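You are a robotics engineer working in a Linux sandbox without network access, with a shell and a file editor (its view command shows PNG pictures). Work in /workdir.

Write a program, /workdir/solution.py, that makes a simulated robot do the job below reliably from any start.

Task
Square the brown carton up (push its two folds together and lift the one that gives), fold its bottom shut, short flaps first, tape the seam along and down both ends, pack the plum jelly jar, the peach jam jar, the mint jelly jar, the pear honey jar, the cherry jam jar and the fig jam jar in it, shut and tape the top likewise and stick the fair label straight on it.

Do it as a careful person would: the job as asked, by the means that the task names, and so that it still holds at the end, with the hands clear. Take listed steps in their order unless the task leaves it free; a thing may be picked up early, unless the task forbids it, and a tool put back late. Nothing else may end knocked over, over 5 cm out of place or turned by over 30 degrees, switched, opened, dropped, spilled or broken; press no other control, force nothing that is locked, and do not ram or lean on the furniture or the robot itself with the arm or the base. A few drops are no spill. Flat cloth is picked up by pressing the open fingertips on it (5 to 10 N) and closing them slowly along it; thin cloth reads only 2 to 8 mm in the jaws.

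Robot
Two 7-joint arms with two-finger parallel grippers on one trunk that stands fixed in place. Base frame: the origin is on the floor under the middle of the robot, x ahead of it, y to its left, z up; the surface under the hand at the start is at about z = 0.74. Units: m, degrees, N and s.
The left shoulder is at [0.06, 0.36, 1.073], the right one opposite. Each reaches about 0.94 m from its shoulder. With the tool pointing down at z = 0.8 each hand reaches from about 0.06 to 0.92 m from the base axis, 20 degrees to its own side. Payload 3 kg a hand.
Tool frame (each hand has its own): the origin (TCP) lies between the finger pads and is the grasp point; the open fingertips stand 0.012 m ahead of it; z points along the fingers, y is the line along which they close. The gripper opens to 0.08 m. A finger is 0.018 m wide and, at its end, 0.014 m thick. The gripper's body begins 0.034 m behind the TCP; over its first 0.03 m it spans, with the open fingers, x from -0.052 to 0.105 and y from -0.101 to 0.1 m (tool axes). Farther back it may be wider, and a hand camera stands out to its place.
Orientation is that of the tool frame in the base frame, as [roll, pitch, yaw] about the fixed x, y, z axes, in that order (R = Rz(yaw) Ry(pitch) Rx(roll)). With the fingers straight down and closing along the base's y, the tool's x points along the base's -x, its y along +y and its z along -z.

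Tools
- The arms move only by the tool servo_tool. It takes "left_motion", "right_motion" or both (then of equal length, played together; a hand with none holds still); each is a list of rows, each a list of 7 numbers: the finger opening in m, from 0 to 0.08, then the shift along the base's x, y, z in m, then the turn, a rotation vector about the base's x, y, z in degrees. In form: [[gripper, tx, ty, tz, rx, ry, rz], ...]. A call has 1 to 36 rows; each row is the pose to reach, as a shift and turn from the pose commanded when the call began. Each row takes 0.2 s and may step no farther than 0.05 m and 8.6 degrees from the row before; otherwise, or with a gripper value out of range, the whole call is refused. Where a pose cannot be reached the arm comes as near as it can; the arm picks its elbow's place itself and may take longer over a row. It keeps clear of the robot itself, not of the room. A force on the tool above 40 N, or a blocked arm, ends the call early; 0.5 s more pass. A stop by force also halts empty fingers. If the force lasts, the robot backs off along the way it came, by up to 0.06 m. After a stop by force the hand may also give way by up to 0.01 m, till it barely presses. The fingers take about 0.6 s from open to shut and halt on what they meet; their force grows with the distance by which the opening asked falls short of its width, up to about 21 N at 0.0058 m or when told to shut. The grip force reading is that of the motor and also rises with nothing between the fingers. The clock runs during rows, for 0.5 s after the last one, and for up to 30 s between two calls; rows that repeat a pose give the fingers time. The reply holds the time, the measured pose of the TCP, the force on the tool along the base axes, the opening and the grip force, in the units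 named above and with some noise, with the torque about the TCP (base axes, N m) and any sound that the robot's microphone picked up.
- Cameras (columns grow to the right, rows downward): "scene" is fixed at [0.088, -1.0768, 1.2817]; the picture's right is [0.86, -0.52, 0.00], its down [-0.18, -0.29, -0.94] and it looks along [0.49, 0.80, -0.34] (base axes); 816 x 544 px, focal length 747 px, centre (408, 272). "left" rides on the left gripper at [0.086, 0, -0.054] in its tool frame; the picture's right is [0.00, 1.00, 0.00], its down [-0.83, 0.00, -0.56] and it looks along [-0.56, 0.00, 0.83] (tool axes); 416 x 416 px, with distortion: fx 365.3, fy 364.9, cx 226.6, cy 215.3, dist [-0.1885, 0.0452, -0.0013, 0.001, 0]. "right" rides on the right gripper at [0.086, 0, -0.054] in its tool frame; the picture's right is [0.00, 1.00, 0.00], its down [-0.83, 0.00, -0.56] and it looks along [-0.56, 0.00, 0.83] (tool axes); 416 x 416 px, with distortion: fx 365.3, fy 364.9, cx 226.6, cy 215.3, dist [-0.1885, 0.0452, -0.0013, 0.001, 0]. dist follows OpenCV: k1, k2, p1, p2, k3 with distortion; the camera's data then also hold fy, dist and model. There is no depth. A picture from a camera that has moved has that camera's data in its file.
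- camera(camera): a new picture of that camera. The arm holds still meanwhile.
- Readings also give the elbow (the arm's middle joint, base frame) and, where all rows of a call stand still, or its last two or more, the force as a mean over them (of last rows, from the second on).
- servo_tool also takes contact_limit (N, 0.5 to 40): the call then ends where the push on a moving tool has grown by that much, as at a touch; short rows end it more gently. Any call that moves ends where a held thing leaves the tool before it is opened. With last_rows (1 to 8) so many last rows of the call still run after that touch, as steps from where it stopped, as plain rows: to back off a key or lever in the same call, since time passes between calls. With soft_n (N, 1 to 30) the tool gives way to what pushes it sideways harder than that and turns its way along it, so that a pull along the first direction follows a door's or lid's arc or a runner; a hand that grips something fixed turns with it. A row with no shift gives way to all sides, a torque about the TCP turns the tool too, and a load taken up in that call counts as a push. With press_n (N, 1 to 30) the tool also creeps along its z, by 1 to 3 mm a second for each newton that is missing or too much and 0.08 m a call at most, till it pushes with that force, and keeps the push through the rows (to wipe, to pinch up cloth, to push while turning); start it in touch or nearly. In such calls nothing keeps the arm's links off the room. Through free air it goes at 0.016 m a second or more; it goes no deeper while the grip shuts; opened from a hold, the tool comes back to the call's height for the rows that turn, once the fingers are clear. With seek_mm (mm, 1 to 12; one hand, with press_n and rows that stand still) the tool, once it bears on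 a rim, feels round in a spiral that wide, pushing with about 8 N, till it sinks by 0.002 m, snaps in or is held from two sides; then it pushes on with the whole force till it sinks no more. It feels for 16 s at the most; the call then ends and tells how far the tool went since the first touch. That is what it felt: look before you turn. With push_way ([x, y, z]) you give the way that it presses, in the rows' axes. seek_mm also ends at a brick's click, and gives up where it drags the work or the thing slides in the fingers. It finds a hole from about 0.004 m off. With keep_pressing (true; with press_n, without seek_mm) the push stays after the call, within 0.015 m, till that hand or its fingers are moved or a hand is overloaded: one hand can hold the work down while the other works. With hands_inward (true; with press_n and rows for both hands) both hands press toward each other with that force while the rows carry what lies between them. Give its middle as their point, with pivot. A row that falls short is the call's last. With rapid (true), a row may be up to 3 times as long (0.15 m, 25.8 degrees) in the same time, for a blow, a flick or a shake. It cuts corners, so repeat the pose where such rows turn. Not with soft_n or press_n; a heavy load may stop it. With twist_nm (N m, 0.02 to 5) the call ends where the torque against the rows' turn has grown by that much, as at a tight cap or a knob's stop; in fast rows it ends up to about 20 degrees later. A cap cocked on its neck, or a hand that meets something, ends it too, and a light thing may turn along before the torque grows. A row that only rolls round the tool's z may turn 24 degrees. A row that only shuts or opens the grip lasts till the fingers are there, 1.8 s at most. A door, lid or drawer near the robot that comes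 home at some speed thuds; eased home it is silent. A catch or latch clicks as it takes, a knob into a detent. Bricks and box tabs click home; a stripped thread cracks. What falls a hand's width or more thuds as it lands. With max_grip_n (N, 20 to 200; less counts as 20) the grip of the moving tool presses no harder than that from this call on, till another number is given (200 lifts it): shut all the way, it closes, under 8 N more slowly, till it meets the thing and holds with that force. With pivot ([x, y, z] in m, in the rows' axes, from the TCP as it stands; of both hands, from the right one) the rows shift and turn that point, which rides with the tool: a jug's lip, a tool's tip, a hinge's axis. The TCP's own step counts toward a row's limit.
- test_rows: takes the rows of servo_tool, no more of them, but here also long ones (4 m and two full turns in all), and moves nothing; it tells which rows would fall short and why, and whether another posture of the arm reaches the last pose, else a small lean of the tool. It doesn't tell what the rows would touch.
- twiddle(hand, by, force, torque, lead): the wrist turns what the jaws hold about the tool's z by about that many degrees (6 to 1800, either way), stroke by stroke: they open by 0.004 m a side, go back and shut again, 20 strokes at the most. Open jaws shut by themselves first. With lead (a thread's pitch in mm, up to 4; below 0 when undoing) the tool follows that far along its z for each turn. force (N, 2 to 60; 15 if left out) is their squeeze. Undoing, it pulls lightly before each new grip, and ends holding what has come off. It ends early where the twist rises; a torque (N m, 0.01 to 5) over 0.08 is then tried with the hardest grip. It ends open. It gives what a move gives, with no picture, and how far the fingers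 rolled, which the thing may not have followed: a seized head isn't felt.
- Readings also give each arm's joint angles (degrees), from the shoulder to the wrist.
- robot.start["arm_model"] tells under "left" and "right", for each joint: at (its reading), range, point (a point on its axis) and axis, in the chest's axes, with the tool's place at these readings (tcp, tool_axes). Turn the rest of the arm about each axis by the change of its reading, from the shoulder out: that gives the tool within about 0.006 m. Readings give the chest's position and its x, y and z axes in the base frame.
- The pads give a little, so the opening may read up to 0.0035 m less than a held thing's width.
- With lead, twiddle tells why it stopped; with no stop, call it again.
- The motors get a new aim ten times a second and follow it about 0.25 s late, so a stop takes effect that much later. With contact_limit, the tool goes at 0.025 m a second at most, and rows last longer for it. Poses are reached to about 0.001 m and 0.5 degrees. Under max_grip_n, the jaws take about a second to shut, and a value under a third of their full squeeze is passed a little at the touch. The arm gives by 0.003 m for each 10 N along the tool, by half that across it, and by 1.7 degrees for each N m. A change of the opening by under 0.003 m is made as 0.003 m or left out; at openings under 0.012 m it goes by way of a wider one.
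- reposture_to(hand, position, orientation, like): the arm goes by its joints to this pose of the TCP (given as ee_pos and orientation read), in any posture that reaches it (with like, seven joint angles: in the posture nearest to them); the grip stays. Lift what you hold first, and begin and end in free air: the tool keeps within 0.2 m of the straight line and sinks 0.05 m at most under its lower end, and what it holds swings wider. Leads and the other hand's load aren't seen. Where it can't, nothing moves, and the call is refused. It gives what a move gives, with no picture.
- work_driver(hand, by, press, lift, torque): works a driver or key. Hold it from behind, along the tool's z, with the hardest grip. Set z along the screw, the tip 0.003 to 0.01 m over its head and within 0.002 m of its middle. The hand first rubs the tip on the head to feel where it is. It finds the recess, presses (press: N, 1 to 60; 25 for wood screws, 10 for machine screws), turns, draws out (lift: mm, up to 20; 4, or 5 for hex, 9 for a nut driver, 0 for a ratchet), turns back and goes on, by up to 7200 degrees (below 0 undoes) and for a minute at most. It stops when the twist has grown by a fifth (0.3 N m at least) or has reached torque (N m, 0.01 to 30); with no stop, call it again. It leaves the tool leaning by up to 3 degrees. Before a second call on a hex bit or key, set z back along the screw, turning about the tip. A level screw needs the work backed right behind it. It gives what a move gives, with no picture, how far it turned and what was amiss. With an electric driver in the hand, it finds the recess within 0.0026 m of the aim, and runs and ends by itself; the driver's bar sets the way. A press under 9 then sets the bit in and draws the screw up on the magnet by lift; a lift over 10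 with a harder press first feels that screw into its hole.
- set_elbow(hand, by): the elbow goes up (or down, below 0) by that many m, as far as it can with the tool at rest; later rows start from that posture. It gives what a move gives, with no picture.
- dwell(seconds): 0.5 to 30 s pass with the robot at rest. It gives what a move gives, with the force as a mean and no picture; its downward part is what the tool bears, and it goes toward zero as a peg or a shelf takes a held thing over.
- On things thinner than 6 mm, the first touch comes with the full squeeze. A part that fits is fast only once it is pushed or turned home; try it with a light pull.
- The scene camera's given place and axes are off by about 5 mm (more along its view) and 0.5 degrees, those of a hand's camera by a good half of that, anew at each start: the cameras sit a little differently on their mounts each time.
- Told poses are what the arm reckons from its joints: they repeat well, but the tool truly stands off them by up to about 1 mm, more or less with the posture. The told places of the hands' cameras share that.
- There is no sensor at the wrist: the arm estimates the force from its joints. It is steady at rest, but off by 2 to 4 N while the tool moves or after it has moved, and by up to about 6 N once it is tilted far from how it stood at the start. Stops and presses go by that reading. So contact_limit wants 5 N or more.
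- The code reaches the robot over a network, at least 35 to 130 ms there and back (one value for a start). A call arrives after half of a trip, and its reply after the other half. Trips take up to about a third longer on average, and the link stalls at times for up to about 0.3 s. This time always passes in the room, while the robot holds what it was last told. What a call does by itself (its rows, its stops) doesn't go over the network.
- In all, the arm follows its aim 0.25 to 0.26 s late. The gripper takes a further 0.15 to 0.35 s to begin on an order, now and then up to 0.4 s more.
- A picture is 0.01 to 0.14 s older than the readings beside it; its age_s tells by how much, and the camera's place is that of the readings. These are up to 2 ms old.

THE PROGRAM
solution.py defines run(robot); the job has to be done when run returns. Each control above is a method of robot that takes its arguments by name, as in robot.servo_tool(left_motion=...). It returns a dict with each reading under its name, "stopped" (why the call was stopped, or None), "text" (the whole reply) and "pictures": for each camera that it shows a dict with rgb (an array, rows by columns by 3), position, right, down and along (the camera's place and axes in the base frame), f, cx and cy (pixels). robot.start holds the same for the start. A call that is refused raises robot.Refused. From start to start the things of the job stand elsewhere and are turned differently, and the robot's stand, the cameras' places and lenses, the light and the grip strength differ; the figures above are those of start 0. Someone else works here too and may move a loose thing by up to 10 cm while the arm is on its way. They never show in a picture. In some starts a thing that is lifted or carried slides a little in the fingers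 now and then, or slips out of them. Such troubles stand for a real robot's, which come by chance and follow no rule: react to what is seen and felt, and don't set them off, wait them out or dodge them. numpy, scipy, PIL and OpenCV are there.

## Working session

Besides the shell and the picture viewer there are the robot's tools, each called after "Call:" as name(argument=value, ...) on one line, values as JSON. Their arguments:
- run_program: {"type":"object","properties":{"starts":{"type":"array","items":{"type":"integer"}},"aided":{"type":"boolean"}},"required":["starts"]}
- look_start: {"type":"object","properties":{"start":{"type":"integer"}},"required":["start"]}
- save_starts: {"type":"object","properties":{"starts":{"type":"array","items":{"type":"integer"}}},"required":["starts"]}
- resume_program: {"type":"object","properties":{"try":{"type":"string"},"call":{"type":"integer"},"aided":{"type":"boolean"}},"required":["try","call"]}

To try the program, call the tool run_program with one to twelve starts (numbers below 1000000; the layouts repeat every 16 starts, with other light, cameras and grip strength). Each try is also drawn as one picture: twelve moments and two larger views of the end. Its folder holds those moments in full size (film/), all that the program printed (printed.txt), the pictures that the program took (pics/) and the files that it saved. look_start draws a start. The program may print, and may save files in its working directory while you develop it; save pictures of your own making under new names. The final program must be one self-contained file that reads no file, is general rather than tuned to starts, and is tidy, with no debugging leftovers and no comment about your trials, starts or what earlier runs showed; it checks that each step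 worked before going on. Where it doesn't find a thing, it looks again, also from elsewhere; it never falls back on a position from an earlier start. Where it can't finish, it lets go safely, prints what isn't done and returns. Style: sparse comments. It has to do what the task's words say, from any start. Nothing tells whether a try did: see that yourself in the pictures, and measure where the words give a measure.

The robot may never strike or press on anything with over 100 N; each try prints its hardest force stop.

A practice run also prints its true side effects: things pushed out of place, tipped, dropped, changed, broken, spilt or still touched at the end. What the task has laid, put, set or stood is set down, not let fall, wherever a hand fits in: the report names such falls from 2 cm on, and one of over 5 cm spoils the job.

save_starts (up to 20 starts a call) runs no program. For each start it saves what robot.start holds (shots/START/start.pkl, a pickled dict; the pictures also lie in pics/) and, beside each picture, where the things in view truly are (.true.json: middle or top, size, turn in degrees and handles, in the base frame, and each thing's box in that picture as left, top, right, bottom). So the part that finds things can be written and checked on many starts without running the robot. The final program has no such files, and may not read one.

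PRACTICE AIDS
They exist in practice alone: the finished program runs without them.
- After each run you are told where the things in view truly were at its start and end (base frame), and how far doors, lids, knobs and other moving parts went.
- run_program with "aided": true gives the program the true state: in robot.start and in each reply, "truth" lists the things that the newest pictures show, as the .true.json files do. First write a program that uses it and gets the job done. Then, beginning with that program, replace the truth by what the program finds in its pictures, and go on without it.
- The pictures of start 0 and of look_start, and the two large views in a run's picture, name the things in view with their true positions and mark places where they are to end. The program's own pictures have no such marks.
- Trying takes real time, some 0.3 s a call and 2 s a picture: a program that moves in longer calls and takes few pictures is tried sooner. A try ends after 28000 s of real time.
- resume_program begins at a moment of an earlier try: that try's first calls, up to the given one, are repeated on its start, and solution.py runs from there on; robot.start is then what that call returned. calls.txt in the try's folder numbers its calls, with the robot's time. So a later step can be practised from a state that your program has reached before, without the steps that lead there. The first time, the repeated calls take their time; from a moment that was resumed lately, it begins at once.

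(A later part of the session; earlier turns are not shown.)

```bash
        box = Box(self.standing, True)
        self.go("right", (ASIDE["right"], DOWN))
        self.label = self.search("left", find_label, "label")
        self.go("left", looking_at(vec(*self.label[:2], LABEL_Z), 180, 0.26))
        self.label = find_label(self.look("left"))
        need(self.label is not None, "the label isn't where it was")
        ahead = heading(self.label[2])

        def feeder(along, up, pitch, opening=None):
            return nip(vec(*self.label[:2], LABEL_Z + up) + along * ahead, ahead, pitch, opening)

        def carton(along, up, opening=None):
            return nip(box.at(along, 0.034, BOARD / 2 + up), box.l, 40, opening)

        self.go("left", (feeder(-0.1, 0.15, 40)[0], None, 0.03))
        self.reposture("left", feeder(-0.08, 0.07, 40), LABEL_POSTURE)
        self.go("left", feeder(-0.065, 0.032, 40), feeder(-0.034, 0.0075, 40), step=0.012)
        self.shut("left")
        self.go("left", feeder(-0.036, 0.014, 42), feeder(-0.033, 0.03, 45), feeder(-0.021, 0.06, 45), step=0.005)
        self.go("left", feeder(-0.026, 0.1, 45), step=0.01)
        self.go("left", feeder(-0.04, 0.14, 45), carton(-0.009, 0.12), carton(-0.009, 0.07), step=0.03, deg=6)
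        self.go("left", carton(-0.015, 0.055), carton(-0.022, 0.042), carton(-0.028, 0.029), carton(-0.031, 0.019), step=0.005)
        self.go("left", carton(-0.031, 0.022, 0.008), (), ())
        self.go("left", carton(-0.047, 0.027), carton(-0.061, 0.032), step=0.004)
        self.go("left", carton(-0.09, 0.1), (ASIDE["left"],))

    def press_label(self):
        box = Box(self.standing, True)
        top = box.origin[2] + BOARD / 2
        self.go("right", (*looking_at(box.at(0, 0.034, 0), box.yaw + 180, 0.28), 0.08))
        label = find_label(self.look("right"), top)
        need(label is not None, "the label isn't on the carton")
        for opening in (0.04, 0.0):
            presses = [(vec(*label[:2], top + 0.012) + along * heading(label[2]), turn(Z, label[2]) @ DOWN, opening)
                       for along in (0.0375, 0.0125, -0.0125, -0.0375)]
            self.go("right", raised(presses[0], 0.02), (), ())
            self.go("right", *[raised(press, z) for press in presses for z in (0.008, -0.0035, -0.0035, -0.0035, 0.008)], step=0.007)
        self.go("right", raised(self.aim["right"], 0.1), (ASIDE["right"], DOWN, 0.08))
        need(abs(label[2] - box.yaw) < 4, "the label is askew")


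STEPS = (("making room round the carton", Job.park_jars),
         ("checking the hand cameras", Job.calibrate),
         ("sliding the carton into reach", Job.slide_flat),
         ("squaring the carton", Job.square),
         ("standing it bottom up", Job.stand_up),
         ("folding the short bottom flaps", Job.fold_short),
         ("folding the long bottom flaps", Job.fold_long),
         ("taping the bottom", lambda job: job.tape(False)),
         ("turning the carton over", Job.turn_over),
         ("opening the top", Job.spread_flaps),
         ("packing the jars", Job.pack),
         ("shutting the top", Job.shut_top),
         ("taping the top", lambda job: job.tape(True)),
         ("laying the label", Job.stick_label),
         ("pressing the label on", Job.press_label))


def run(robot):
    job = Job(robot)
    for number, (name, step) in enumerate(STEPS):
        for _ in range(4):
            try:
                step(job)
                break
            except (Failed, robot.Refused) as trouble:
                print(f"Trouble in {name}: {trouble}")
                job.let_go()
        else:
            print("Not done: " + ", ".join(name for name, _ in STEPS[number:]))
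            return
E
cat > dev/dbg.py <<'E'


# ================================================================ development wrapper
import sys as _sys, pickle as _pickle, base64 as _b64, time as _time, json as _json
from PIL import Image as _Image
np.set_printoptions(precision=4, suppress=True, linewidth=250)
_D = dict(calls=0, truth={}, job=None, figs=0, t0=_time.time())
def log(*a):
    with open("log.txt", "a") as f: print(*a, file=f)
class _Proxy:
    def __init__(s, r): s._r = r; s.start = r.start; s.Refused = r.Refused
    def __getattr__(s, name):
        def call(**kw):
            _D['calls'] += 1
            try: rep = getattr(s._r, name)(**kw)
            except s._r.Refused as e: log('  #%d REFUSED' % _D['calls'], name, e); raise
            _D['fresh'] = {t["name"].replace("brown carton ", "").replace("brown ", ""): t for t in rep.get("truth", [])}
            _D['truth'].update(_D['fresh'])
            if name != 'camera':
                f = _sys._getframe(1); where = []
                while f and f.f_code.co_name != 'run':
                    if f.f_code.co_name not in ('move', 'go', 'both', '<lambda>', 'call'): where.append('%s:%d' % (f.f_code.co_name, f.f_lineno))
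                    f = f.f_back
                out = '#%d %.0fs %s' % (_D['calls'], rep.get('time', 0), '<'.join(where[:2]))
                for h in HANDS:
                    if h + '_ee_pos' in rep and (h + '_motion' in kw or kw.get('hand') == h or name == 'dwell'):
                        q = np.array(rep[h + '_joint angles']); m = np.minimum(q - [-164, -99, -164, 25, -164, -33, -209], [164, 99, 164, 174, 164, 179, 119] - q)
                        out += ' | %s %s F%s o%.4f m%d/%d' % (h[0], np.round(rep[h + '_ee_pos'], 3).tolist(), np.round(rep[h + '_ft_force']).astype(int).tolist(), rep[h + '_opening'], m.min(), m.argmin() + 1)
                        if m.min() < 12 or name == 'reposture_to': out += ' q' + str(q.round().astype(int).tolist())
                log(out.replace(', ', ','), _short(_D['fresh']))
                for l in rep.get('text', '').split('\n'):
                    if l and not l.startswith(("stops so", "time", "left_", "right_", "chest", "left joints", "right joints")): log('    TEXT', l[:250])
            return rep
        return call
def _short(T):
    c = T.get('carton'); s = ' C%s %s/%s' % (c['centre'], c['yaw'], c['tilt']) if c else ''
    return (s + ' ' + ' '.join(''.join(w[0] for w in n.split()) + ':%.0f' % t['now'] for n, t in sorted(T.items()) if 'now' in t)).replace(', ', ',')
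def _overlay(v, solids, feature):
    im = cv2.resize(np.clip(v.rgb * 140, 0, 255).astype(np.uint8), None, fx=1.5, fy=1.5, interpolation=cv2.INTER_CUBIC)
    r, uv, n = outline(v, solids)
    if len(uv):
        for p, g in zip(uv, nearest_edges(v, uv, n, 3, feature)):
            cv2.circle(im, tuple(np.round((p + 0.5) * 1.5 - 0.5).astype(int).tolist()), 1, (255, 0, 255) if not np.isfinite(g) else (0, 255, 255) if abs(g) < 0.8 else (255, 255, 0) if g > 0 else (0, 0, 255), -1)
    return im
def best_fit(views, shape, guesses, spread, least, feature=warmth):
    fits = [fit_outline(views, shape, guess, spread, feature) for guess in guesses]
    numbers, share, sd = max(fits, key=lambda fit: fit[1], default=(None, 0, None))
    if numbers is not None:
        T = _D['truth']; err = ''
        if len(numbers) == 4 and 'carton' in T: err = 'err %s' % ((numbers[:2] - T['carton']['centre'][:2]) * 1000).round(1) + ' dyaw %.1f' % (numbers[2] - T['carton']['yaw'])
        elif len(numbers) == 8 and 'carton' in T:
            wall = numbers[:2] - 0.0743 * heading(numbers[2] + numbers[3])[:2]
            err = 'err %s' % ((wall - T['carton']['centre'][:2]) * 1000).round(1) + ' dyaw %.1f' % nearest_turn(numbers[2] - T['carton']['yaw'], 0, 180)
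        elif feature is whiteness and 'fair label' in T: err = 'err %s' % ((numbers[:2] - T['fair label']['centre'][:2]) * 1000).round(1) + ' dyaw %.1f' % (numbers[2] - 90 - T['fair label']['yaw'])
        elif feature is warmth and 'red tape gun' in T:
            g = T['red tape gun']; err = 'err %s' % ((numbers[:2] + (turn(Z, numbers[2]) @ vec(0.068, 0.015, 0))[:2] - g['centre'][:2]) * 1000).round(1) + ' dyaw %.1f' % (numbers[2] - g['yaw'])
        log('  FIT@%d' % _D['calls'], numbers[:2], numbers[2:].round(1), 'share', [round(float(f[1]), 2) for f in fits], 'sd', (sd[:2] * 1000).round(1), sd[2:].round(1), err, _short(T) if len(numbers) > 3 else '')
        _Image.fromarray(np.hstack([_overlay(v, shape(numbers), feature) for v in views])).save('fit%03d.jpg' % _D['calls'], quality=88)
    return numbers if share >= least else None
_mount0 = camera_mount
def camera_mount(sightings, lids):
    r = _mount0(sightings, lids); log('  MOUNT', len(sightings), (r[0][:3] * 1000).round(1), np.degrees(r[0][3:]).round(2), round(r[1], 2)); return r
_KEEP = ('aim', 'grip', 'gain', 'mount', 'held', 'lying', 'standing', 'gun', 'label', 'spots', 'packed')
def run(robot):
    robot = _Proxy(robot); job = _D['job'] = Job(robot)
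    if RESUME:
        st = _pickle.loads(_b64.b64decode(RESUME)); _D['calls'] = st.pop('calls')
        for k, v in st.items(): setattr(job, k, v)
    for number, (name, step) in list(enumerate(STEPS + (('end', None),)))[FIRST:LAST + 2]:
        if number > FIRST:
            job.wait(0.5)
            _pickle.dump(dict({k: getattr(job, k) for k in _KEEP if hasattr(job, k)}, calls=_D['calls']), open('state%02d.pkl' % number, 'wb'))
        log('=== STEP %d %s, after call %d, real %.0f s' % (number, name, _D['calls'], _time.time() - _D['t0']))
        if number > LAST or step is None: break
        for attempt in range(TRIES):
            try:
                step(job); break
            except (Failed, robot.Refused) as trouble:
                log('!!! TROUBLE in %s: %s' % (name, trouble)); print('trouble %d: %s' % (number, str(trouble)[:100]))
                if attempt == TRIES - 1: return
                job.let_go()
        if number in HOOKS: HOOKS[number](job)
HOOKS = {}
E
cat > dev/build.py <<'E'
"""build.py final | build.py FIRST LAST [TRIES] [run folder to resume from]"""
import sys, glob, base64, pickle, os
src=''.join(open(f).read() for f in sorted(glob.glob('/workdir/src/[a-z]_*.py')))
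if sys.argv[1]!='final':
    first,last=int(sys.argv[1]),int(sys.argv[2]); tries=int(sys.argv[3]) if len(sys.argv)>3 else 2; res=''
    if len(sys.argv)>4:
        raw=open(f'/workdir/runs/{sys.argv[4]}/state{first:02d}.pkl','rb').read(); res=base64.b64encode(raw).decode(); print('resume',sys.argv[4],'call',pickle.loads(raw)['calls'])
    src+=open('/workdir/dev/dbg.py').read()+f'FIRST, LAST, TRIES, RESUME = {first}, {last}, {tries}, {res!r}\n'
    if os.path.exists('/workdir/dev/hooks.py'): src+=open('/workdir/dev/hooks.py').read()
open('/workdir/solution.py','w').write(src); compile(src,'solution.py','exec'); print('built',len(src.split('\n')),'lines')
E
cat > dev/dry.py <<'E'
"""Dry run of the job with ideal perception and a kinematic robot; reports joint margins per step."""
import sys; sys.path.insert(0,'/workdir/dev')
exec(open('/workdir/dev/T.py').read())
import kin, pickle
def margin(A,q):
    m=np.minimum(q-A.rng[:,0],A.rng[:,1]-q); m[3]=min(q[3]-25,A.rng[3,1]-q[3]); return m
def improve(A,q,p,R,n):
    for _ in range(n):
        pp,RR,P,Ax=A.fk(q,True); v=np.linalg.svd(np.vstack([np.cross(Ax,pp-P).T,Ax.T]))[2][-1]
        c=min((0,4,-4),key=lambda s:np.sum(np.exp(-margin(A,q+s*v)/12)))
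        if c==0: break
        q2,e=A.ik(p,R,q+c*v,margin=0)
        if e>5e-4: break
        q=q2
    return q
S=pickle.load(open('/workdir/shots/0/start.pkl','rb')); LAY=int(sys.argv[1]) if len(sys.argv)>1 else 0
T=json.load(open(f'/workdir/runs/014_start{LAY}/truth.json'))
class Refused(Exception): pass
class Robot:
    Refused=Refused
    def __init__(s): s.start=S; s.st=dict(S); s.q={h:np.array(S[h+'_joint angles']) for h in HANDS}; s.worst={}; s.n=0
    def rep(s,dt): s.n+=1; s.st=dict(s.st,time=s.st['time']+dt,text='heard: rip snap',stopped=None); return s.st
    def set(s,h,p,R,q0=None):
        A=kin.ARM[h]; q,e=A.ik(p,R,s.q[h] if q0 is None else np.array(q0,float),margin=0)
        if e<5e-4: q=improve(A,q,p,R,1 if q0 is None else 0)
        s.q[h]=q; m=margin(A,q); v=m.min() if e<5e-4 else -1000*e
        f=sys._getframe(1)
        while f.f_code.co_filename.find('f_job')<0 or f.f_code.co_name in('put_down','<lambda>'): f=f.f_back
        if v<s.worst.get(h,(999,))[0]: s.worst[h]=(round(v),int(m.argmin())+1,f.f_lineno,q.round().astype(int).tolist())
        s.st[h+'_ee_pos']=p; s.st[h+'_orientation']=Rotation.from_matrix(R).as_euler('xyz',degrees=True)
    def servo_tool(s,left_motion=None,right_motion=None,**kw):
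        s.st=dict(s.st)
        for h,m in (('left',left_motion),('right',right_motion)):
            if m is None: continue
            n=len(m); assert 1<=n<=36; last=np.zeros(7); p0=np.array(s.st[h+'_ee_pos']); R0=Rotation.from_euler('xyz',s.st[h+'_orientation'],degrees=True)
            for r in map(np.array,m):
                assert 0<=r[0]<=0.08 and np.linalg.norm(r[1:4]-last[1:4])<=0.05
                assert np.degrees((Rotation.from_rotvec(r[4:],degrees=True)*Rotation.from_rotvec(last[4:],degrees=True).inv()).magnitude())<=8.6; last=r
                s.set(h,p0+r[1:4],(Rotation.from_rotvec(r[4:],degrees=True)*R0).as_matrix())
            s.st[h+'_opening']=r[0]
        return s.rep(0.2*n+0.6)
    def reposture_to(s,hand,position,orientation,like): s.st=dict(s.st); s.set(hand,np.array(position),Rotation.from_euler('xyz',orientation,degrees=True).as_matrix(),like); return s.rep(4)
    def dwell(s,seconds): return s.rep(seconds)
    def camera(s,camera): return dict(pictures={camera:S['pictures'][camera]})
def need(*a): pass
r=Robot(); job=Job(r)
JARS=[vec(*t['centre'][:2],LID) for k,t in T.items() if 'jar' in k]
def find_lids(v): return JARS if job.spots is None else sum(job.spots.values(),[])
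def lid_centre(v,g): return g
def find_label(v,z=None): return vec(*T['fair label']['centre'][:2],T['fair label']['yaw']+90) if z is None else np.r_[Box(job.standing,True).at(0,0.034,0)[:2],job.standing[2]]
GUNS=[(.656,-.522,-7),(.763,-.501,-15),(.749,-.504,4),(.746,-.509,-10),(.687,-.514,0),(.769,-.506,-2),(.755,-.523,-3),(.777,-.542,16),(.677,-.522,-16),(.703,-.493,0)]
def find_gun(v): return vec(*GUNS[LAY])
def best_fit(v,s,g,*a): return g[0]
def find_carton(v,s,g,*a): return g[0]
def find_flat_carton(v): return vec(*T['brown carton']['centre'][:2],T['brown carton']['yaw'],2) if job.lying is None else job.lying
def camera_mount(*a): return np.zeros(6),0
only=[int(a) for a in sys.argv[2:]]
if only: job.standing=np.r_[WORK_PLACE,90,90,90,90,90] if only[0]>4 else None; job.gun=find_gun(0)
for k,(name,step) in enumerate(STEPS):
    if only and k not in only: continue
    r.worst={}; step(job); print(k,name[:22],'t=%.0f'%r.st['time'],r.worst)
print('calls',r.n)
E
time python dev/dry.py 0
```

```text
0 making room round the  t=84 {'left': (23, 4, 125, [18, 73, -3, 48, -5, 41, 21]), 'right': (35, 4, 150, [-29, 63, 2, 60, -2, 57, -27])}
1 checking the hand came t=98 {'left': (46, 4, 156, [-77, 28, 59, 128, -40, 30, 10]), 'right': (34, 4, 156, [-44, 36, 0, 59, 0, 85, -104])}
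2 sliding the carton int t=109 {'left': (53, 4, 206, [-5, -6, 9, 121, 1, 65, 4]), 'right': (45, 2, 207, [24, 54, -1, 82, 1, 43, 26])}
3 squaring the carton t=170 {'left': (1, 7, 234, [-15, 42, 59, 124, -109, 53, 118]), 'right': (40, 7, 236, [59, 53, -47, 91, 59, 58, 79])}
4 standing it bottom up t=193 {'left': (22, 4, 258, [-103, 32, 126, 152, -71, 38, 76]), 'right': (54, 4, 258, [-6, -5, -1, 120, 0, 66, -14])}
5 folding the short bott t=216 {'left': (62, 4, 92, [27, 8, 4, 87, -1, 86, -24]), 'right': (-5, 4, 290, [12, 62, 9, 28, 0, 81, -67])}
6 folding the long botto t=234 {'left': (51, 4, 302, [18, 34, 15, 76, 16, 63, -75]), 'right': (31, 4, 92, [8, 45, 11, 56, 3, 82, -62])}
7 taping the bottom t=309 {'left': (56, 4, 92, [21, 28, 10, 81, 16, 64, -68]), 'right': (10, 4, 401, [69, -8, -41, 164, 138, 66, -66])}
8 turning the carton ove t=348 {'left': (34, 2, 316, [16, 65, 5, 73, 89, 73, 42]), 'right': (49, 2, 316, [-11, 50, 6, 103, 84, 78, 28])}
9 opening the top t=389 {'left': (40, 4, 279, [34, 46, 0, 65, 2, 68, 25]), 'right': (34, 4, 329, [14, 62, 2, 59, 7, 44, -73])}
10 packing the jars t=502 {'left': (22, 4, 179, [38, 57, 2, 47, -2, 76, -58]), 'right': (34, 4, 176, [-26, 51, -2, 59, 2, 70, -29])}
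11 shutting the top t=541 {'left': (49, 2, 338, [29, 50, 3, 80, 17, 46, -79]), 'right': (41, 4, 335, [7, 47, 7, 66, 8, 58, -75])}
12 taping the top t=615 {'left': (48, 2, 398, [4, 51, 29, 88, 25, 38, -95]), 'right': (14, 4, 401, [-25, 14, 49, 160, 135, 71, -75])}Traceback (most recent call last):
  File "/workdir/dev/dry.py", line 61, in <module>
    r.worst={}; step(job); print(k,name[:22],'t=%.0f'%r.st['time'],r.worst)
                ~~~~^^^^^
  File "/workdir/src/f_job.py", line 441, in stick_label
    self.go("left", carton(-0.031, 0.022, 0.008), (), ())
    ~~~~~~~^^^^^^^^^^^^^^^^^^^^^^^^^^^^^^^^^^^^^^^^^^^^^^
  File "/workdir/src/d_arms.py", line 87, in go
    self.move({h: way}, **options)
    ~~~~~~~~~^^^^^^^^^^^^^^^^^^^^^
  File "/workdir/src/d_arms.py", line 74, in move
    paths, self.heard = self.trace(ways, step, deg), ""
                        ~~~~~~~~~~^^^^^^^^^^^^^^^^^
  File "/workdir/src/d_arms.py", line 64, in trace
    paths[h] += [(a[0] + (b[0] - a[0]) * t, Rotation.from_rotvec(spin * t).as_matrix() @ a[1], b[2])
                                                                                               ~^^^
IndexError: list index out of range

real	0m3.916s
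user	0m3.892s
sys	0m0.104s
```

```bash
cd /workdir; ls; wc -l src/*.py dev/*.py
```

```text
__pycache__
dev
pics
runs
shots
solution.py
src
start0
v
    64 src/a_geo.py
   107 src/b_see.py
   241 src/c_fit.py
   110 src/d_arms.py
   145 src/e_poses.py
   489 src/f_job.py
    19 dev/T.py
   147 dev/base.py
    10 dev/build.py
    37 dev/cam.py
    83 dev/dbg.py
    62 dev/dry.py
    15 dev/e1.py
    28 dev/feas.py
    13 dev/gunh.py
    46 dev/kin.py
    30 dev/mock.py
    16 dev/mont.py
   338 dev/steps.py
  2000 total
```

```bash
cd /workdir; cat src/a_geo.py src/b_see.py src/c_fit.py
```

```text
"""Erects, packs, tapes and labels the carton."""
import math
from itertools import permutations, product

import cv2
import numpy as np
from scipy.optimize import least_squares
from scipy.spatial.transform import Rotation

X, Y, Z = np.eye(3)
HANDS = ("left", "right")
SIDE = {"left": 1, "right": -1}
TABLE = 0.74
BOARD = 0.0035
LONG, SHORT, HIGH, FLAP = 0.21, 0.145, 0.091, 0.074
HALF_L, HALF_N = LONG / 2 + BOARD, SHORT / 2 + BOARD
LID = TABLE + 0.065
LABEL_Z = TABLE + 0.075


class Failed(Exception):
    pass


def vec(*a):
    return np.array(a, float)


def unit(v):
    return np.asarray(v, float) / np.linalg.norm(v)


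def sind(a):
    return math.sin(math.radians(a))


def cosd(a):
    return math.cos(math.radians(a))


def turn(axis, deg):
    return Rotation.from_rotvec(unit(axis) * math.radians(deg)).as_matrix()


def heading(deg):
    return vec(cosd(deg), sind(deg), 0)


def angle_between(A, B):
    return math.degrees(Rotation.from_matrix(A @ B.T).magnitude())


def apart(p, q):
    return math.hypot(p[0] - q[0], p[1] - q[1])


def tool(z, x):
    """Tool axes with the fingers along z and the camera on the side of x."""
    z = unit(z)
    x = unit(x - z * (z @ x))
    return np.column_stack([x, np.cross(z, x), z])


DOWN = tool(-Z, -X)


# ---------------------------------------------------------------- seeing

TABLE_COLOUR = vec(0.84, 1.0, 0.80)


class View:
    """A picture, in colours relative to the table's, and its camera."""

    def __init__(self, picture, gain=None, mount=np.zeros(6)):
        rgb = np.asarray(picture["rgb"], np.float32)
        if gain is None:
            green = (rgb[..., 1] > 1.08 * rgb[..., 0]) & (rgb[..., 1] > rgb[..., 2])
            gain = TABLE_COLOUR / np.median(rgb[green] if green.any() else rgb[0], 0)
        self.gain, self.rgb = gain, rgb * np.float32(gain)
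        self.focal = vec(picture["f"], picture.get("fy", picture["f"]))
        self.centre = vec(picture["cx"], picture["cy"])
        self.dist = picture.get("dist", np.zeros(5))
        axes = np.array([picture["right"], picture["down"], picture["along"]], float)
        self.told = np.array(picture["position"], float), Rotation.from_matrix(axes).as_matrix()
        small = self.rgb[::4, ::4]
        self.card = is_card(small).astype(int) - is_table(small)
        self.remount(mount)

    def remount(self, mount):
        self.eye = self.told[0] + mount[:3] @ self.told[1]
        self.axes = Rotation.from_rotvec(mount[3:]).as_matrix() @ self.told[1]

    def project(self, points):
        q = (points - self.eye) @ self.axes.T
        xy = q[..., :2] / np.maximum(q[..., 2:], 0.01)
        x, y = xy[..., :1], xy[..., 1:]
        r2 = np.minimum(x * x + y * y, 1.5)
        k1, k2, p1, p2, k3 = self.dist
        skew = np.concatenate([2 * p1 * x * y + p2 * (r2 + 2 * x * x), p1 * (r2 + 2 * y * y) + 2 * p2 * x * y], -1)
        return (xy * (1 + r2 * (k1 + r2 * (k2 + r2 * k3))) + skew) * self.focal + self.centre

    def shows(self, uv, margin=0):
        return ((uv >= margin) & (uv <= vec(*self.rgb.shape[1::-1]) - 1 - margin)).all(-1)

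    def sample(self, uv):
        return cv2.remap(self.rgb, uv.astype(np.float32), None, cv2.INTER_LINEAR)

    def plan(self, corner, size, step):
        """The level plane through corner, from above: rows run along x, columns along y."""
        x, y = np.meshgrid(np.arange(0, size[0], step), np.arange(0, size[1], step), indexing="ij")
        return self.sample(self.project(corner + np.stack([x, y, 0 * x], -1)))


def disc(radius):
    k = np.arange(-math.ceil(radius), math.ceil(radius) + 1)
    return (np.hypot(*np.meshgrid(k, k)) <= radius).astype(np.uint8)


def warmth(rgb):
    """Above zero on card, tape and the gun, below zero on the table."""
    return rgb[..., 0] - 1.03 * rgb[..., 1]


def is_table(rgb):
    r, g, b = np.moveaxis(rgb, -1, 0)
    return (r < 0.94 * g) & (r > 0.7 * g) & (b < 0.95 * g) & (g > 0.25)


def is_red(rgb):
    return (rgb[..., 0] > 0.6) & (rgb[..., 0] > 2.2 * rgb[..., 1]) & (rgb[..., 2] > 0.65 * rgb[..., 1])


def is_card(rgb):
    r, g, b = np.moveaxis(rgb, -1, 0)
    return (r > 1.12 * g) & (r < 1.5 * g) & (b < 0.82 * g) & (b > 0.45 * g)


def whiteness(rgb):
    return rgb[..., 2] - 1.15


def gingham(rgb):
    r, g, b = np.moveaxis(rgb, -1, 0)
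    return (r > 0.8) & (r > 0.95 * g) & (np.abs(g - 1.06 * b) < 0.11 * r)


def lid_centre(view, guess):
    step, half = 0.0004, 0.04
    corner = vec(guess[0] - half, guess[1] - half, LID)
    mask = gingham(view.plan(corner, (2 * half, 2 * half), step)).astype(np.float32)
    inner, outer = disc(0.023 / step), disc(0.026 / step)
    pad = (len(outer) - len(inner)) // 2
    score = cv2.matchTemplate(mask, (2.0 * np.pad(inner, pad) - outer).astype(np.float32), cv2.TM_CCORR)
    if score.max() < 0.6 * inner.sum():
        return None
    at = np.argwhere(score >= 0.99 * score.max()).mean(0) + len(outer) // 2
    centre = corner + step * vec(*at, 0)
    rim = centre + 0.027 * np.array([X, -X, Y, -Y])
    return centre if view.shows(view.project(rim)).all() else None


def find_lids(view):
    """Middles of the chequered lids of all upright jars in the view."""
    step, corner = 0.002, vec(0.5, -0.84, LID)
    blurred = cv2.GaussianBlur(view.plan(corner, (0.56, 1.48), step), (0, 0), 2)
    pink = gingham(blurred) & (blurred[..., 0] > 1.22 * blurred[..., 1]) & (blurred[..., 1] > 0.6)
    cores = cv2.erode(pink.astype(np.uint8), disc(7), borderValue=0)
    middles = cv2.connectedComponentsWithStats(cores)[3][1:]
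    lids = [lid_centre(view, corner + step * vec(row, column, 0)) for column, row in middles]
    return [lid for lid in lids if lid is not None]


def block(corner, a, b, c):
    return corner + np.array(list(product((0, 1), repeat=3))) @ np.array([a, b, c])


def drum(foot, radius, height):
    ring = radius * np.array([heading(a) for a in range(0, 360, 12)])
    return foot + np.vstack([ring, ring + height * Z])


def outline(view, solids):
    """Points on the silhouette of convex solids, as weights of their corners, with pixel and outward normal."""
    corners = np.vstack(solids)
    pixels = view.project(corners).astype(np.float32)
    mask = np.zeros(view.rgb.shape[:2], np.uint8)
    rims, normals, first = [], [], 0
    for solid in solids:
        hull = first + cv2.convexHull(pixels[first:first + len(solid)], returnPoints=False).ravel()
        first += len(solid)
        ring = []
        for i, j in zip(hull, np.roll(hull, -1)):
            count = max(1, round(np.linalg.norm(corners[i] - corners[j]) / 0.005))
            weights = np.zeros((count + 1, len(corners)))
            weights[:, j] = np.linspace(0, 1, count + 1)
            weights[:, i] += 1 - weights[:, j]
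            uv = view.project(weights @ corners)
            ring.append(uv)
            along = np.diff(uv, axis=0)
            rims.append((weights[1:] + weights[:-1]) / 2)
            normals.append(along[:, ::-1] * (1, -1) / (np.linalg.norm(along, axis=1)[:, None] + 1e-9))
        cv2.fillPoly(mask, [np.round(np.clip(np.vstack(ring), -2000, 2000) * 16).astype(np.int32)], 1, shift=4)
    rims, normals = np.vstack(rims), np.vstack(normals)
    uv = view.project(rims @ corners)
    free = view.shows(uv, 6)
    for out in (2, 5):
        free &= cv2.remap(mask, (uv + out * normals).astype(np.float32)[None], None, cv2.INTER_NEAREST)[0] == 0
    return rims[free], uv[free], normals[free]


def nearest_edges(view, uv, normals, reach, feature):
    """Pixels along each normal to the nearest place where the feature drops below zero; NaN where it doesn't."""
    offsets = np.arange(-reach - 4, reach + 4.1, 0.5)
    at = uv[:, None] + offsets[:, None] * normals[:, None]
    value = np.where(view.shows(at), feature(view.sample(at)), np.nan)
    drop = value[:, :-4] - value[:, 4:]
    peak = (drop[:, 6:-6] >= drop[:, 5:-7]) & (drop[:, 6:-6] > drop[:, 7:-5]) & (drop[:, 6:-6] > 0.04)
    peak &= (value[:, 3:-13] > 0.02) & (value[:, 13:-3] < -0.03)
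    rows = np.arange(len(uv))
    best = np.where(peak, np.abs(offsets[8:-8]) - 12 * np.minimum(drop[:, 6:-6], 0.3), np.inf).argmin(1)
    a, b, c = (drop[rows, best + k] for k in (5, 6, 7))
    return np.where(peak[rows, best], offsets[8:-8][best] + 0.25 * (a - c) / (a - 2 * b + c - 1e-9), np.nan)


def fit_outline(views, shape, guess, spread, feature=warmth):
    """Moves the numbers of a shape until its silhouette lies on the edges in the views.

    Returns them with the share of the silhouette that found an edge, and their uncertainty."""
    guess, spread = np.array(guess, float), np.array(spread, float)
    now = guess.copy()
    for reach in (28, 20, 14, 9, 6, 4, 3, 3):
        solids = shape(now)
        nudged = [np.vstack(shape(now + 0.01 * step)) for step in np.diag(spread)]
        slopes, gaps = [np.zeros((0, len(now)))], [[]]
        for view in views:
            rims, uv, normals = outline(view, solids)
            if len(uv):
                gaps.append(nearest_edges(view, uv, normals, reach, feature))
                slopes.append(np.array([((view.project(rims @ c) - uv) * normals).sum(1) / 0.01 for c in nudged]).T)
        gaps, slopes = np.concatenate(gaps), np.vstack(slopes)
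        found = np.isfinite(gaps)
        gap, slope, move = gaps[found], slopes[found], np.zeros(len(now))
        for scale in (reach, reach / 2, reach / 4, reach / 4):
            weight = 0.3 / (1 + ((gap - slope @ move) / scale) ** 2) ** 2
            normal = slope.T * weight @ slope + np.eye(len(now))
            move = np.linalg.solve(normal, slope.T * weight @ gap + (guess - now) / spread)
        now += move * spread
    share = (np.abs(gap - slope @ move) < 1.5).sum() / max(len(gaps), 30)
    return now, share, np.sqrt(np.diag(np.linalg.inv(normal))) * spread


def tube(centre, l, n, h, corner, upper, lower):
    """Walls and flaps of the carton; flap angles in the order +l, -l, +n, -n, with 0 in line with the wall."""
    e = l * cosd(corner) + n * sind(corner)
    across = l * sind(corner) - n * cosd(corner)
    solids = []
    for k, (middle, out, along, half) in enumerate((
            (l * LONG / 2, across, e * SHORT, HIGH / 2 - 0.004), (-l * LONG / 2, -across, e * SHORT, HIGH / 2 - 0.004),
            (e * SHORT / 2, n, l * LONG, HIGH / 2), (-e * SHORT / 2, -n, l * LONG, HIGH / 2))):
        solids.append(block(centre + middle - along / 2 - h * half, along, out * BOARD, 2 * half * h))
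        width = along - 0.007 * unit(along)
        for way, angle in ((h, upper[k]), (-h, lower[k])):
            face = out * cosd(angle) + way * sind(angle)
            hinge = centre + middle + out * BOARD / 2 + way * half
            reach = FLAP * (way * cosd(angle) - out * sind(angle))
            solids.append(block(hinge - width / 2 - face * BOARD / 2, width, face * BOARD, reach))
    return solids


def lying_shape(p):
    """p: middle of the wall on the table, yaw of the way from the left fold to the right one, corner angle."""
    l = heading(p[2])
    centre = vec(p[0], p[1], TABLE + BOARD) + SHORT / 2 * (l * cosd(p[3]) + Z * sind(p[3]))
    return tube(centre, l, Z, np.cross(l, Z), p[3], np.zeros(4), np.zeros(4))


def standing_shape(p, upright):
    """p: middle, yaw along the seam, corner angle, angles of the four upper flaps."""
    centre = vec(p[0], p[1], rim_height(upright) - HIGH / 2)
    return tube(centre, heading(p[2]), heading(p[2] + 90), Z, p[3], p[4:], np.full(4, 90 * upright))


def rim_height(upright):
    return TABLE + HIGH + (BOARD / 2 if upright else FLAP)


def gun_shape(p):
    """p: the place on the handle 85 mm from its end, yaw towards the head."""
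    o, x, y = vec(p[0], p[1], TABLE), heading(p[2]), heading(p[2] + 90)
    return [block(o - 0.084 * x - 0.011 * y + 0.017 * Z, 0.131 * x, 0.022 * y, 0.024 * Z),
            drum(o + 0.107 * x + 0.027 * y + 0.004 * Z, 0.054, 0.048)]


def label_shape(p, z=LABEL_Z):
    u, v = heading(p[2]), heading(p[2] + 90)
    return [block(vec(p[0], p[1], z) - 0.05 * u - 0.038 * v, 0.1 * u, 0.076 * v, 0.0002 * Z)]


def feeder_shape(p):
    u, v = heading(p[2]), heading(p[2] + 90)
    return [block(vec(p[0], p[1], TABLE) - 0.05 * u - 0.06 * v, 0.142 * u, 0.12 * v, 0.075 * Z)]


def room(point, solids):
    """Level distance from the point to the nearest solid."""
    hulls = [cv2.convexHull(solid[:, :2].astype(np.float32)) for solid in solids]
    return min([-cv2.pointPolygonTest(hull, (point[0], point[1]), True) for hull in hulls], default=1.0)


def patches(views, z, test, close=0, trim=0):
    """Connected patches on the level z above the table top that pass the colour test in any view, as points."""
    step, corner = 0.002, vec(0.53, -0.8, z)
    mask = np.any([test(view.plan(corner, (0.55, 1.4), step)) for view in views], 0).astype(np.uint8)
    mask = cv2.morphologyEx(mask, cv2.MORPH_CLOSE, disc(close / step))
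    mask = cv2.morphologyEx(mask, cv2.MORPH_OPEN, disc(trim / step))
    count, names = cv2.connectedComponents(mask)
    return [corner[:2] + step * np.argwhere(names == name) for name in range(1, count)]


def bounds(points):
    """Middle, long side, short side and yaw of the long side of the smallest rectangle round the points."""
    middle, (a, b), yaw = cv2.minAreaRect(points.astype(np.float32))
    return vec(*middle), max(a, b), min(a, b), yaw if a > b else yaw + 90


def nearest_turn(yaw, to, period):
    return to + (yaw - to + period / 2) % period - period / 2


def best_fit(views, shape, guesses, spread, least, feature=warmth):
    fits = [fit_outline(views, shape, guess, spread, feature) for guess in guesses]
    numbers, share, _ = max(fits, key=lambda fit: fit[1], default=(None, 0, None))
    return numbers if share >= least else None


def find_gun(view):
    hubs = [p.mean(0) for p in patches([view], TABLE + 0.055, is_red, 0.004, 0.024)]
    bars = [bounds(p) for p in patches([view], TABLE + 0.04, is_red, 0.004, 0.007)]
    guesses = []
    for hub, (middle, long, short, _) in product(hubs, bars):
        if long > 0.08 and short < 0.05 and 0.09 < apart(hub, middle) < 0.16:
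            yaw = math.degrees(math.atan2(*(hub - middle)[::-1])) - 12
            guesses.append([*(hub - 0.11 * heading(yaw + 14)[:2]), yaw])
    return best_fit([view], gun_shape, guesses, (0.02, 0.02, 8), 0.4)


def find_label(view, z=LABEL_Z):
    guesses = []
    for patch in patches([view], z, lambda rgb: whiteness(rgb) > 0, 0.012, 0.012):
        middle, long, short, yaw = bounds(patch)
        if abs(long - 0.1) < 0.02 and abs(short - 0.076) < 0.015:
            ends = vec(*middle, z) + np.outer((0.038, -0.038), heading(yaw))
            bars = view.sample(view.project(ends[:, None] + np.outer(np.linspace(-0.03, 0.03, 20), heading(yaw + 90))))
            guesses.append([*middle, nearest_turn(yaw + 180 * warmth(bars).mean(1).argmax(), 0, 360)])
    return best_fit([view], lambda p: label_shape(p, z), guesses, (0.01, 0.01, 5), 0.6, whiteness)


def find_flat_carton(views):
    guesses = []
    for patch in patches(views, TABLE + 0.008, is_card, 0.01, 0.03):
        middle, long, short, yaw = bounds(patch)
        if long > 0.28 and short > 0.18:
            yaw = nearest_turn(yaw, -90, 180)
            guesses.append([*(middle - SHORT / 2 * heading(yaw)[:2]), yaw, 2])
    return best_fit(views, lying_shape, guesses, (0.02, 0.02, 8, 0.3), 0.5)


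def jam_colour(view, lid):
    """Mean of the most colourful places on the side of the jar that faces the camera."""
    facing = math.degrees(math.atan2(*(view.eye - lid)[1::-1]))
    side = np.array([[lid + 0.026 * heading(facing + a) - down * Z for a in range(-50, 51, 10)]
                     for down in np.linspace(0.022, 0.058, 10)])
    rgb = view.sample(view.project(side)).reshape(-1, 3)
    tint = rgb / rgb.sum(1, keepdims=True).clip(0.01)
    return tint[np.argsort(np.ptp(tint, axis=1))[-35:]].mean(0)


def overlap(views, solids):
    """How much more card than table the solids cover in the views."""
    total = 0
    for view in views:
        mask = np.zeros(view.card.shape, np.uint8)
        for solid in solids:
            cv2.fillConvexPoly(mask, cv2.convexHull(np.clip(view.project(solid) / 4, -999, 999).astype(np.int32)), 1)
        total += view.card[mask > 0].sum()
    return total


def find_carton(views, shape, guesses, spread):
    found = best_fit(views, shape, guesses, spread, 0.55)
    if found is None:
        shifts = np.arange(-0.12, 0.13, 0.03)
        places = [guess + np.r_[dx, dy, yaw, np.zeros(len(guess) - 3)]
                  for guess, dx, dy, yaw in product(guesses[:3], shifts, shifts, range(-45, 46, 15))]
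        places.sort(key=lambda p: -overlap(views, shape(p)))
        found = best_fit(views, shape, places[:5], spread, 0.45)
    return found


def camera_mount(sightings, lids):
    """Offset of a hand camera that brings its sightings (view, lid number, pixel) of the same lids together."""
    spread = vec(0.003, 0.003, 0.003, 0.006, 0.006, 0.006)

    def misfit(p):
        places = np.array(lids) + np.pad(p[6:].reshape(-1, 2), ((0, 0), (0, 1))) * 0.01
        for view, _, _ in sightings:
            view.remount(p[:6] * spread)
        return np.concatenate([(view.project(places[k]) - uv) / 0.6 for view, k, uv in sightings] + [p[:6]])

    fit = least_squares(misfit, np.zeros(6 + 2 * len(lids)), loss="soft_l1", f_scale=2)
    return fit.x[:6] * spread, np.abs(fit.fun[:-6]).max() * 0.6
```

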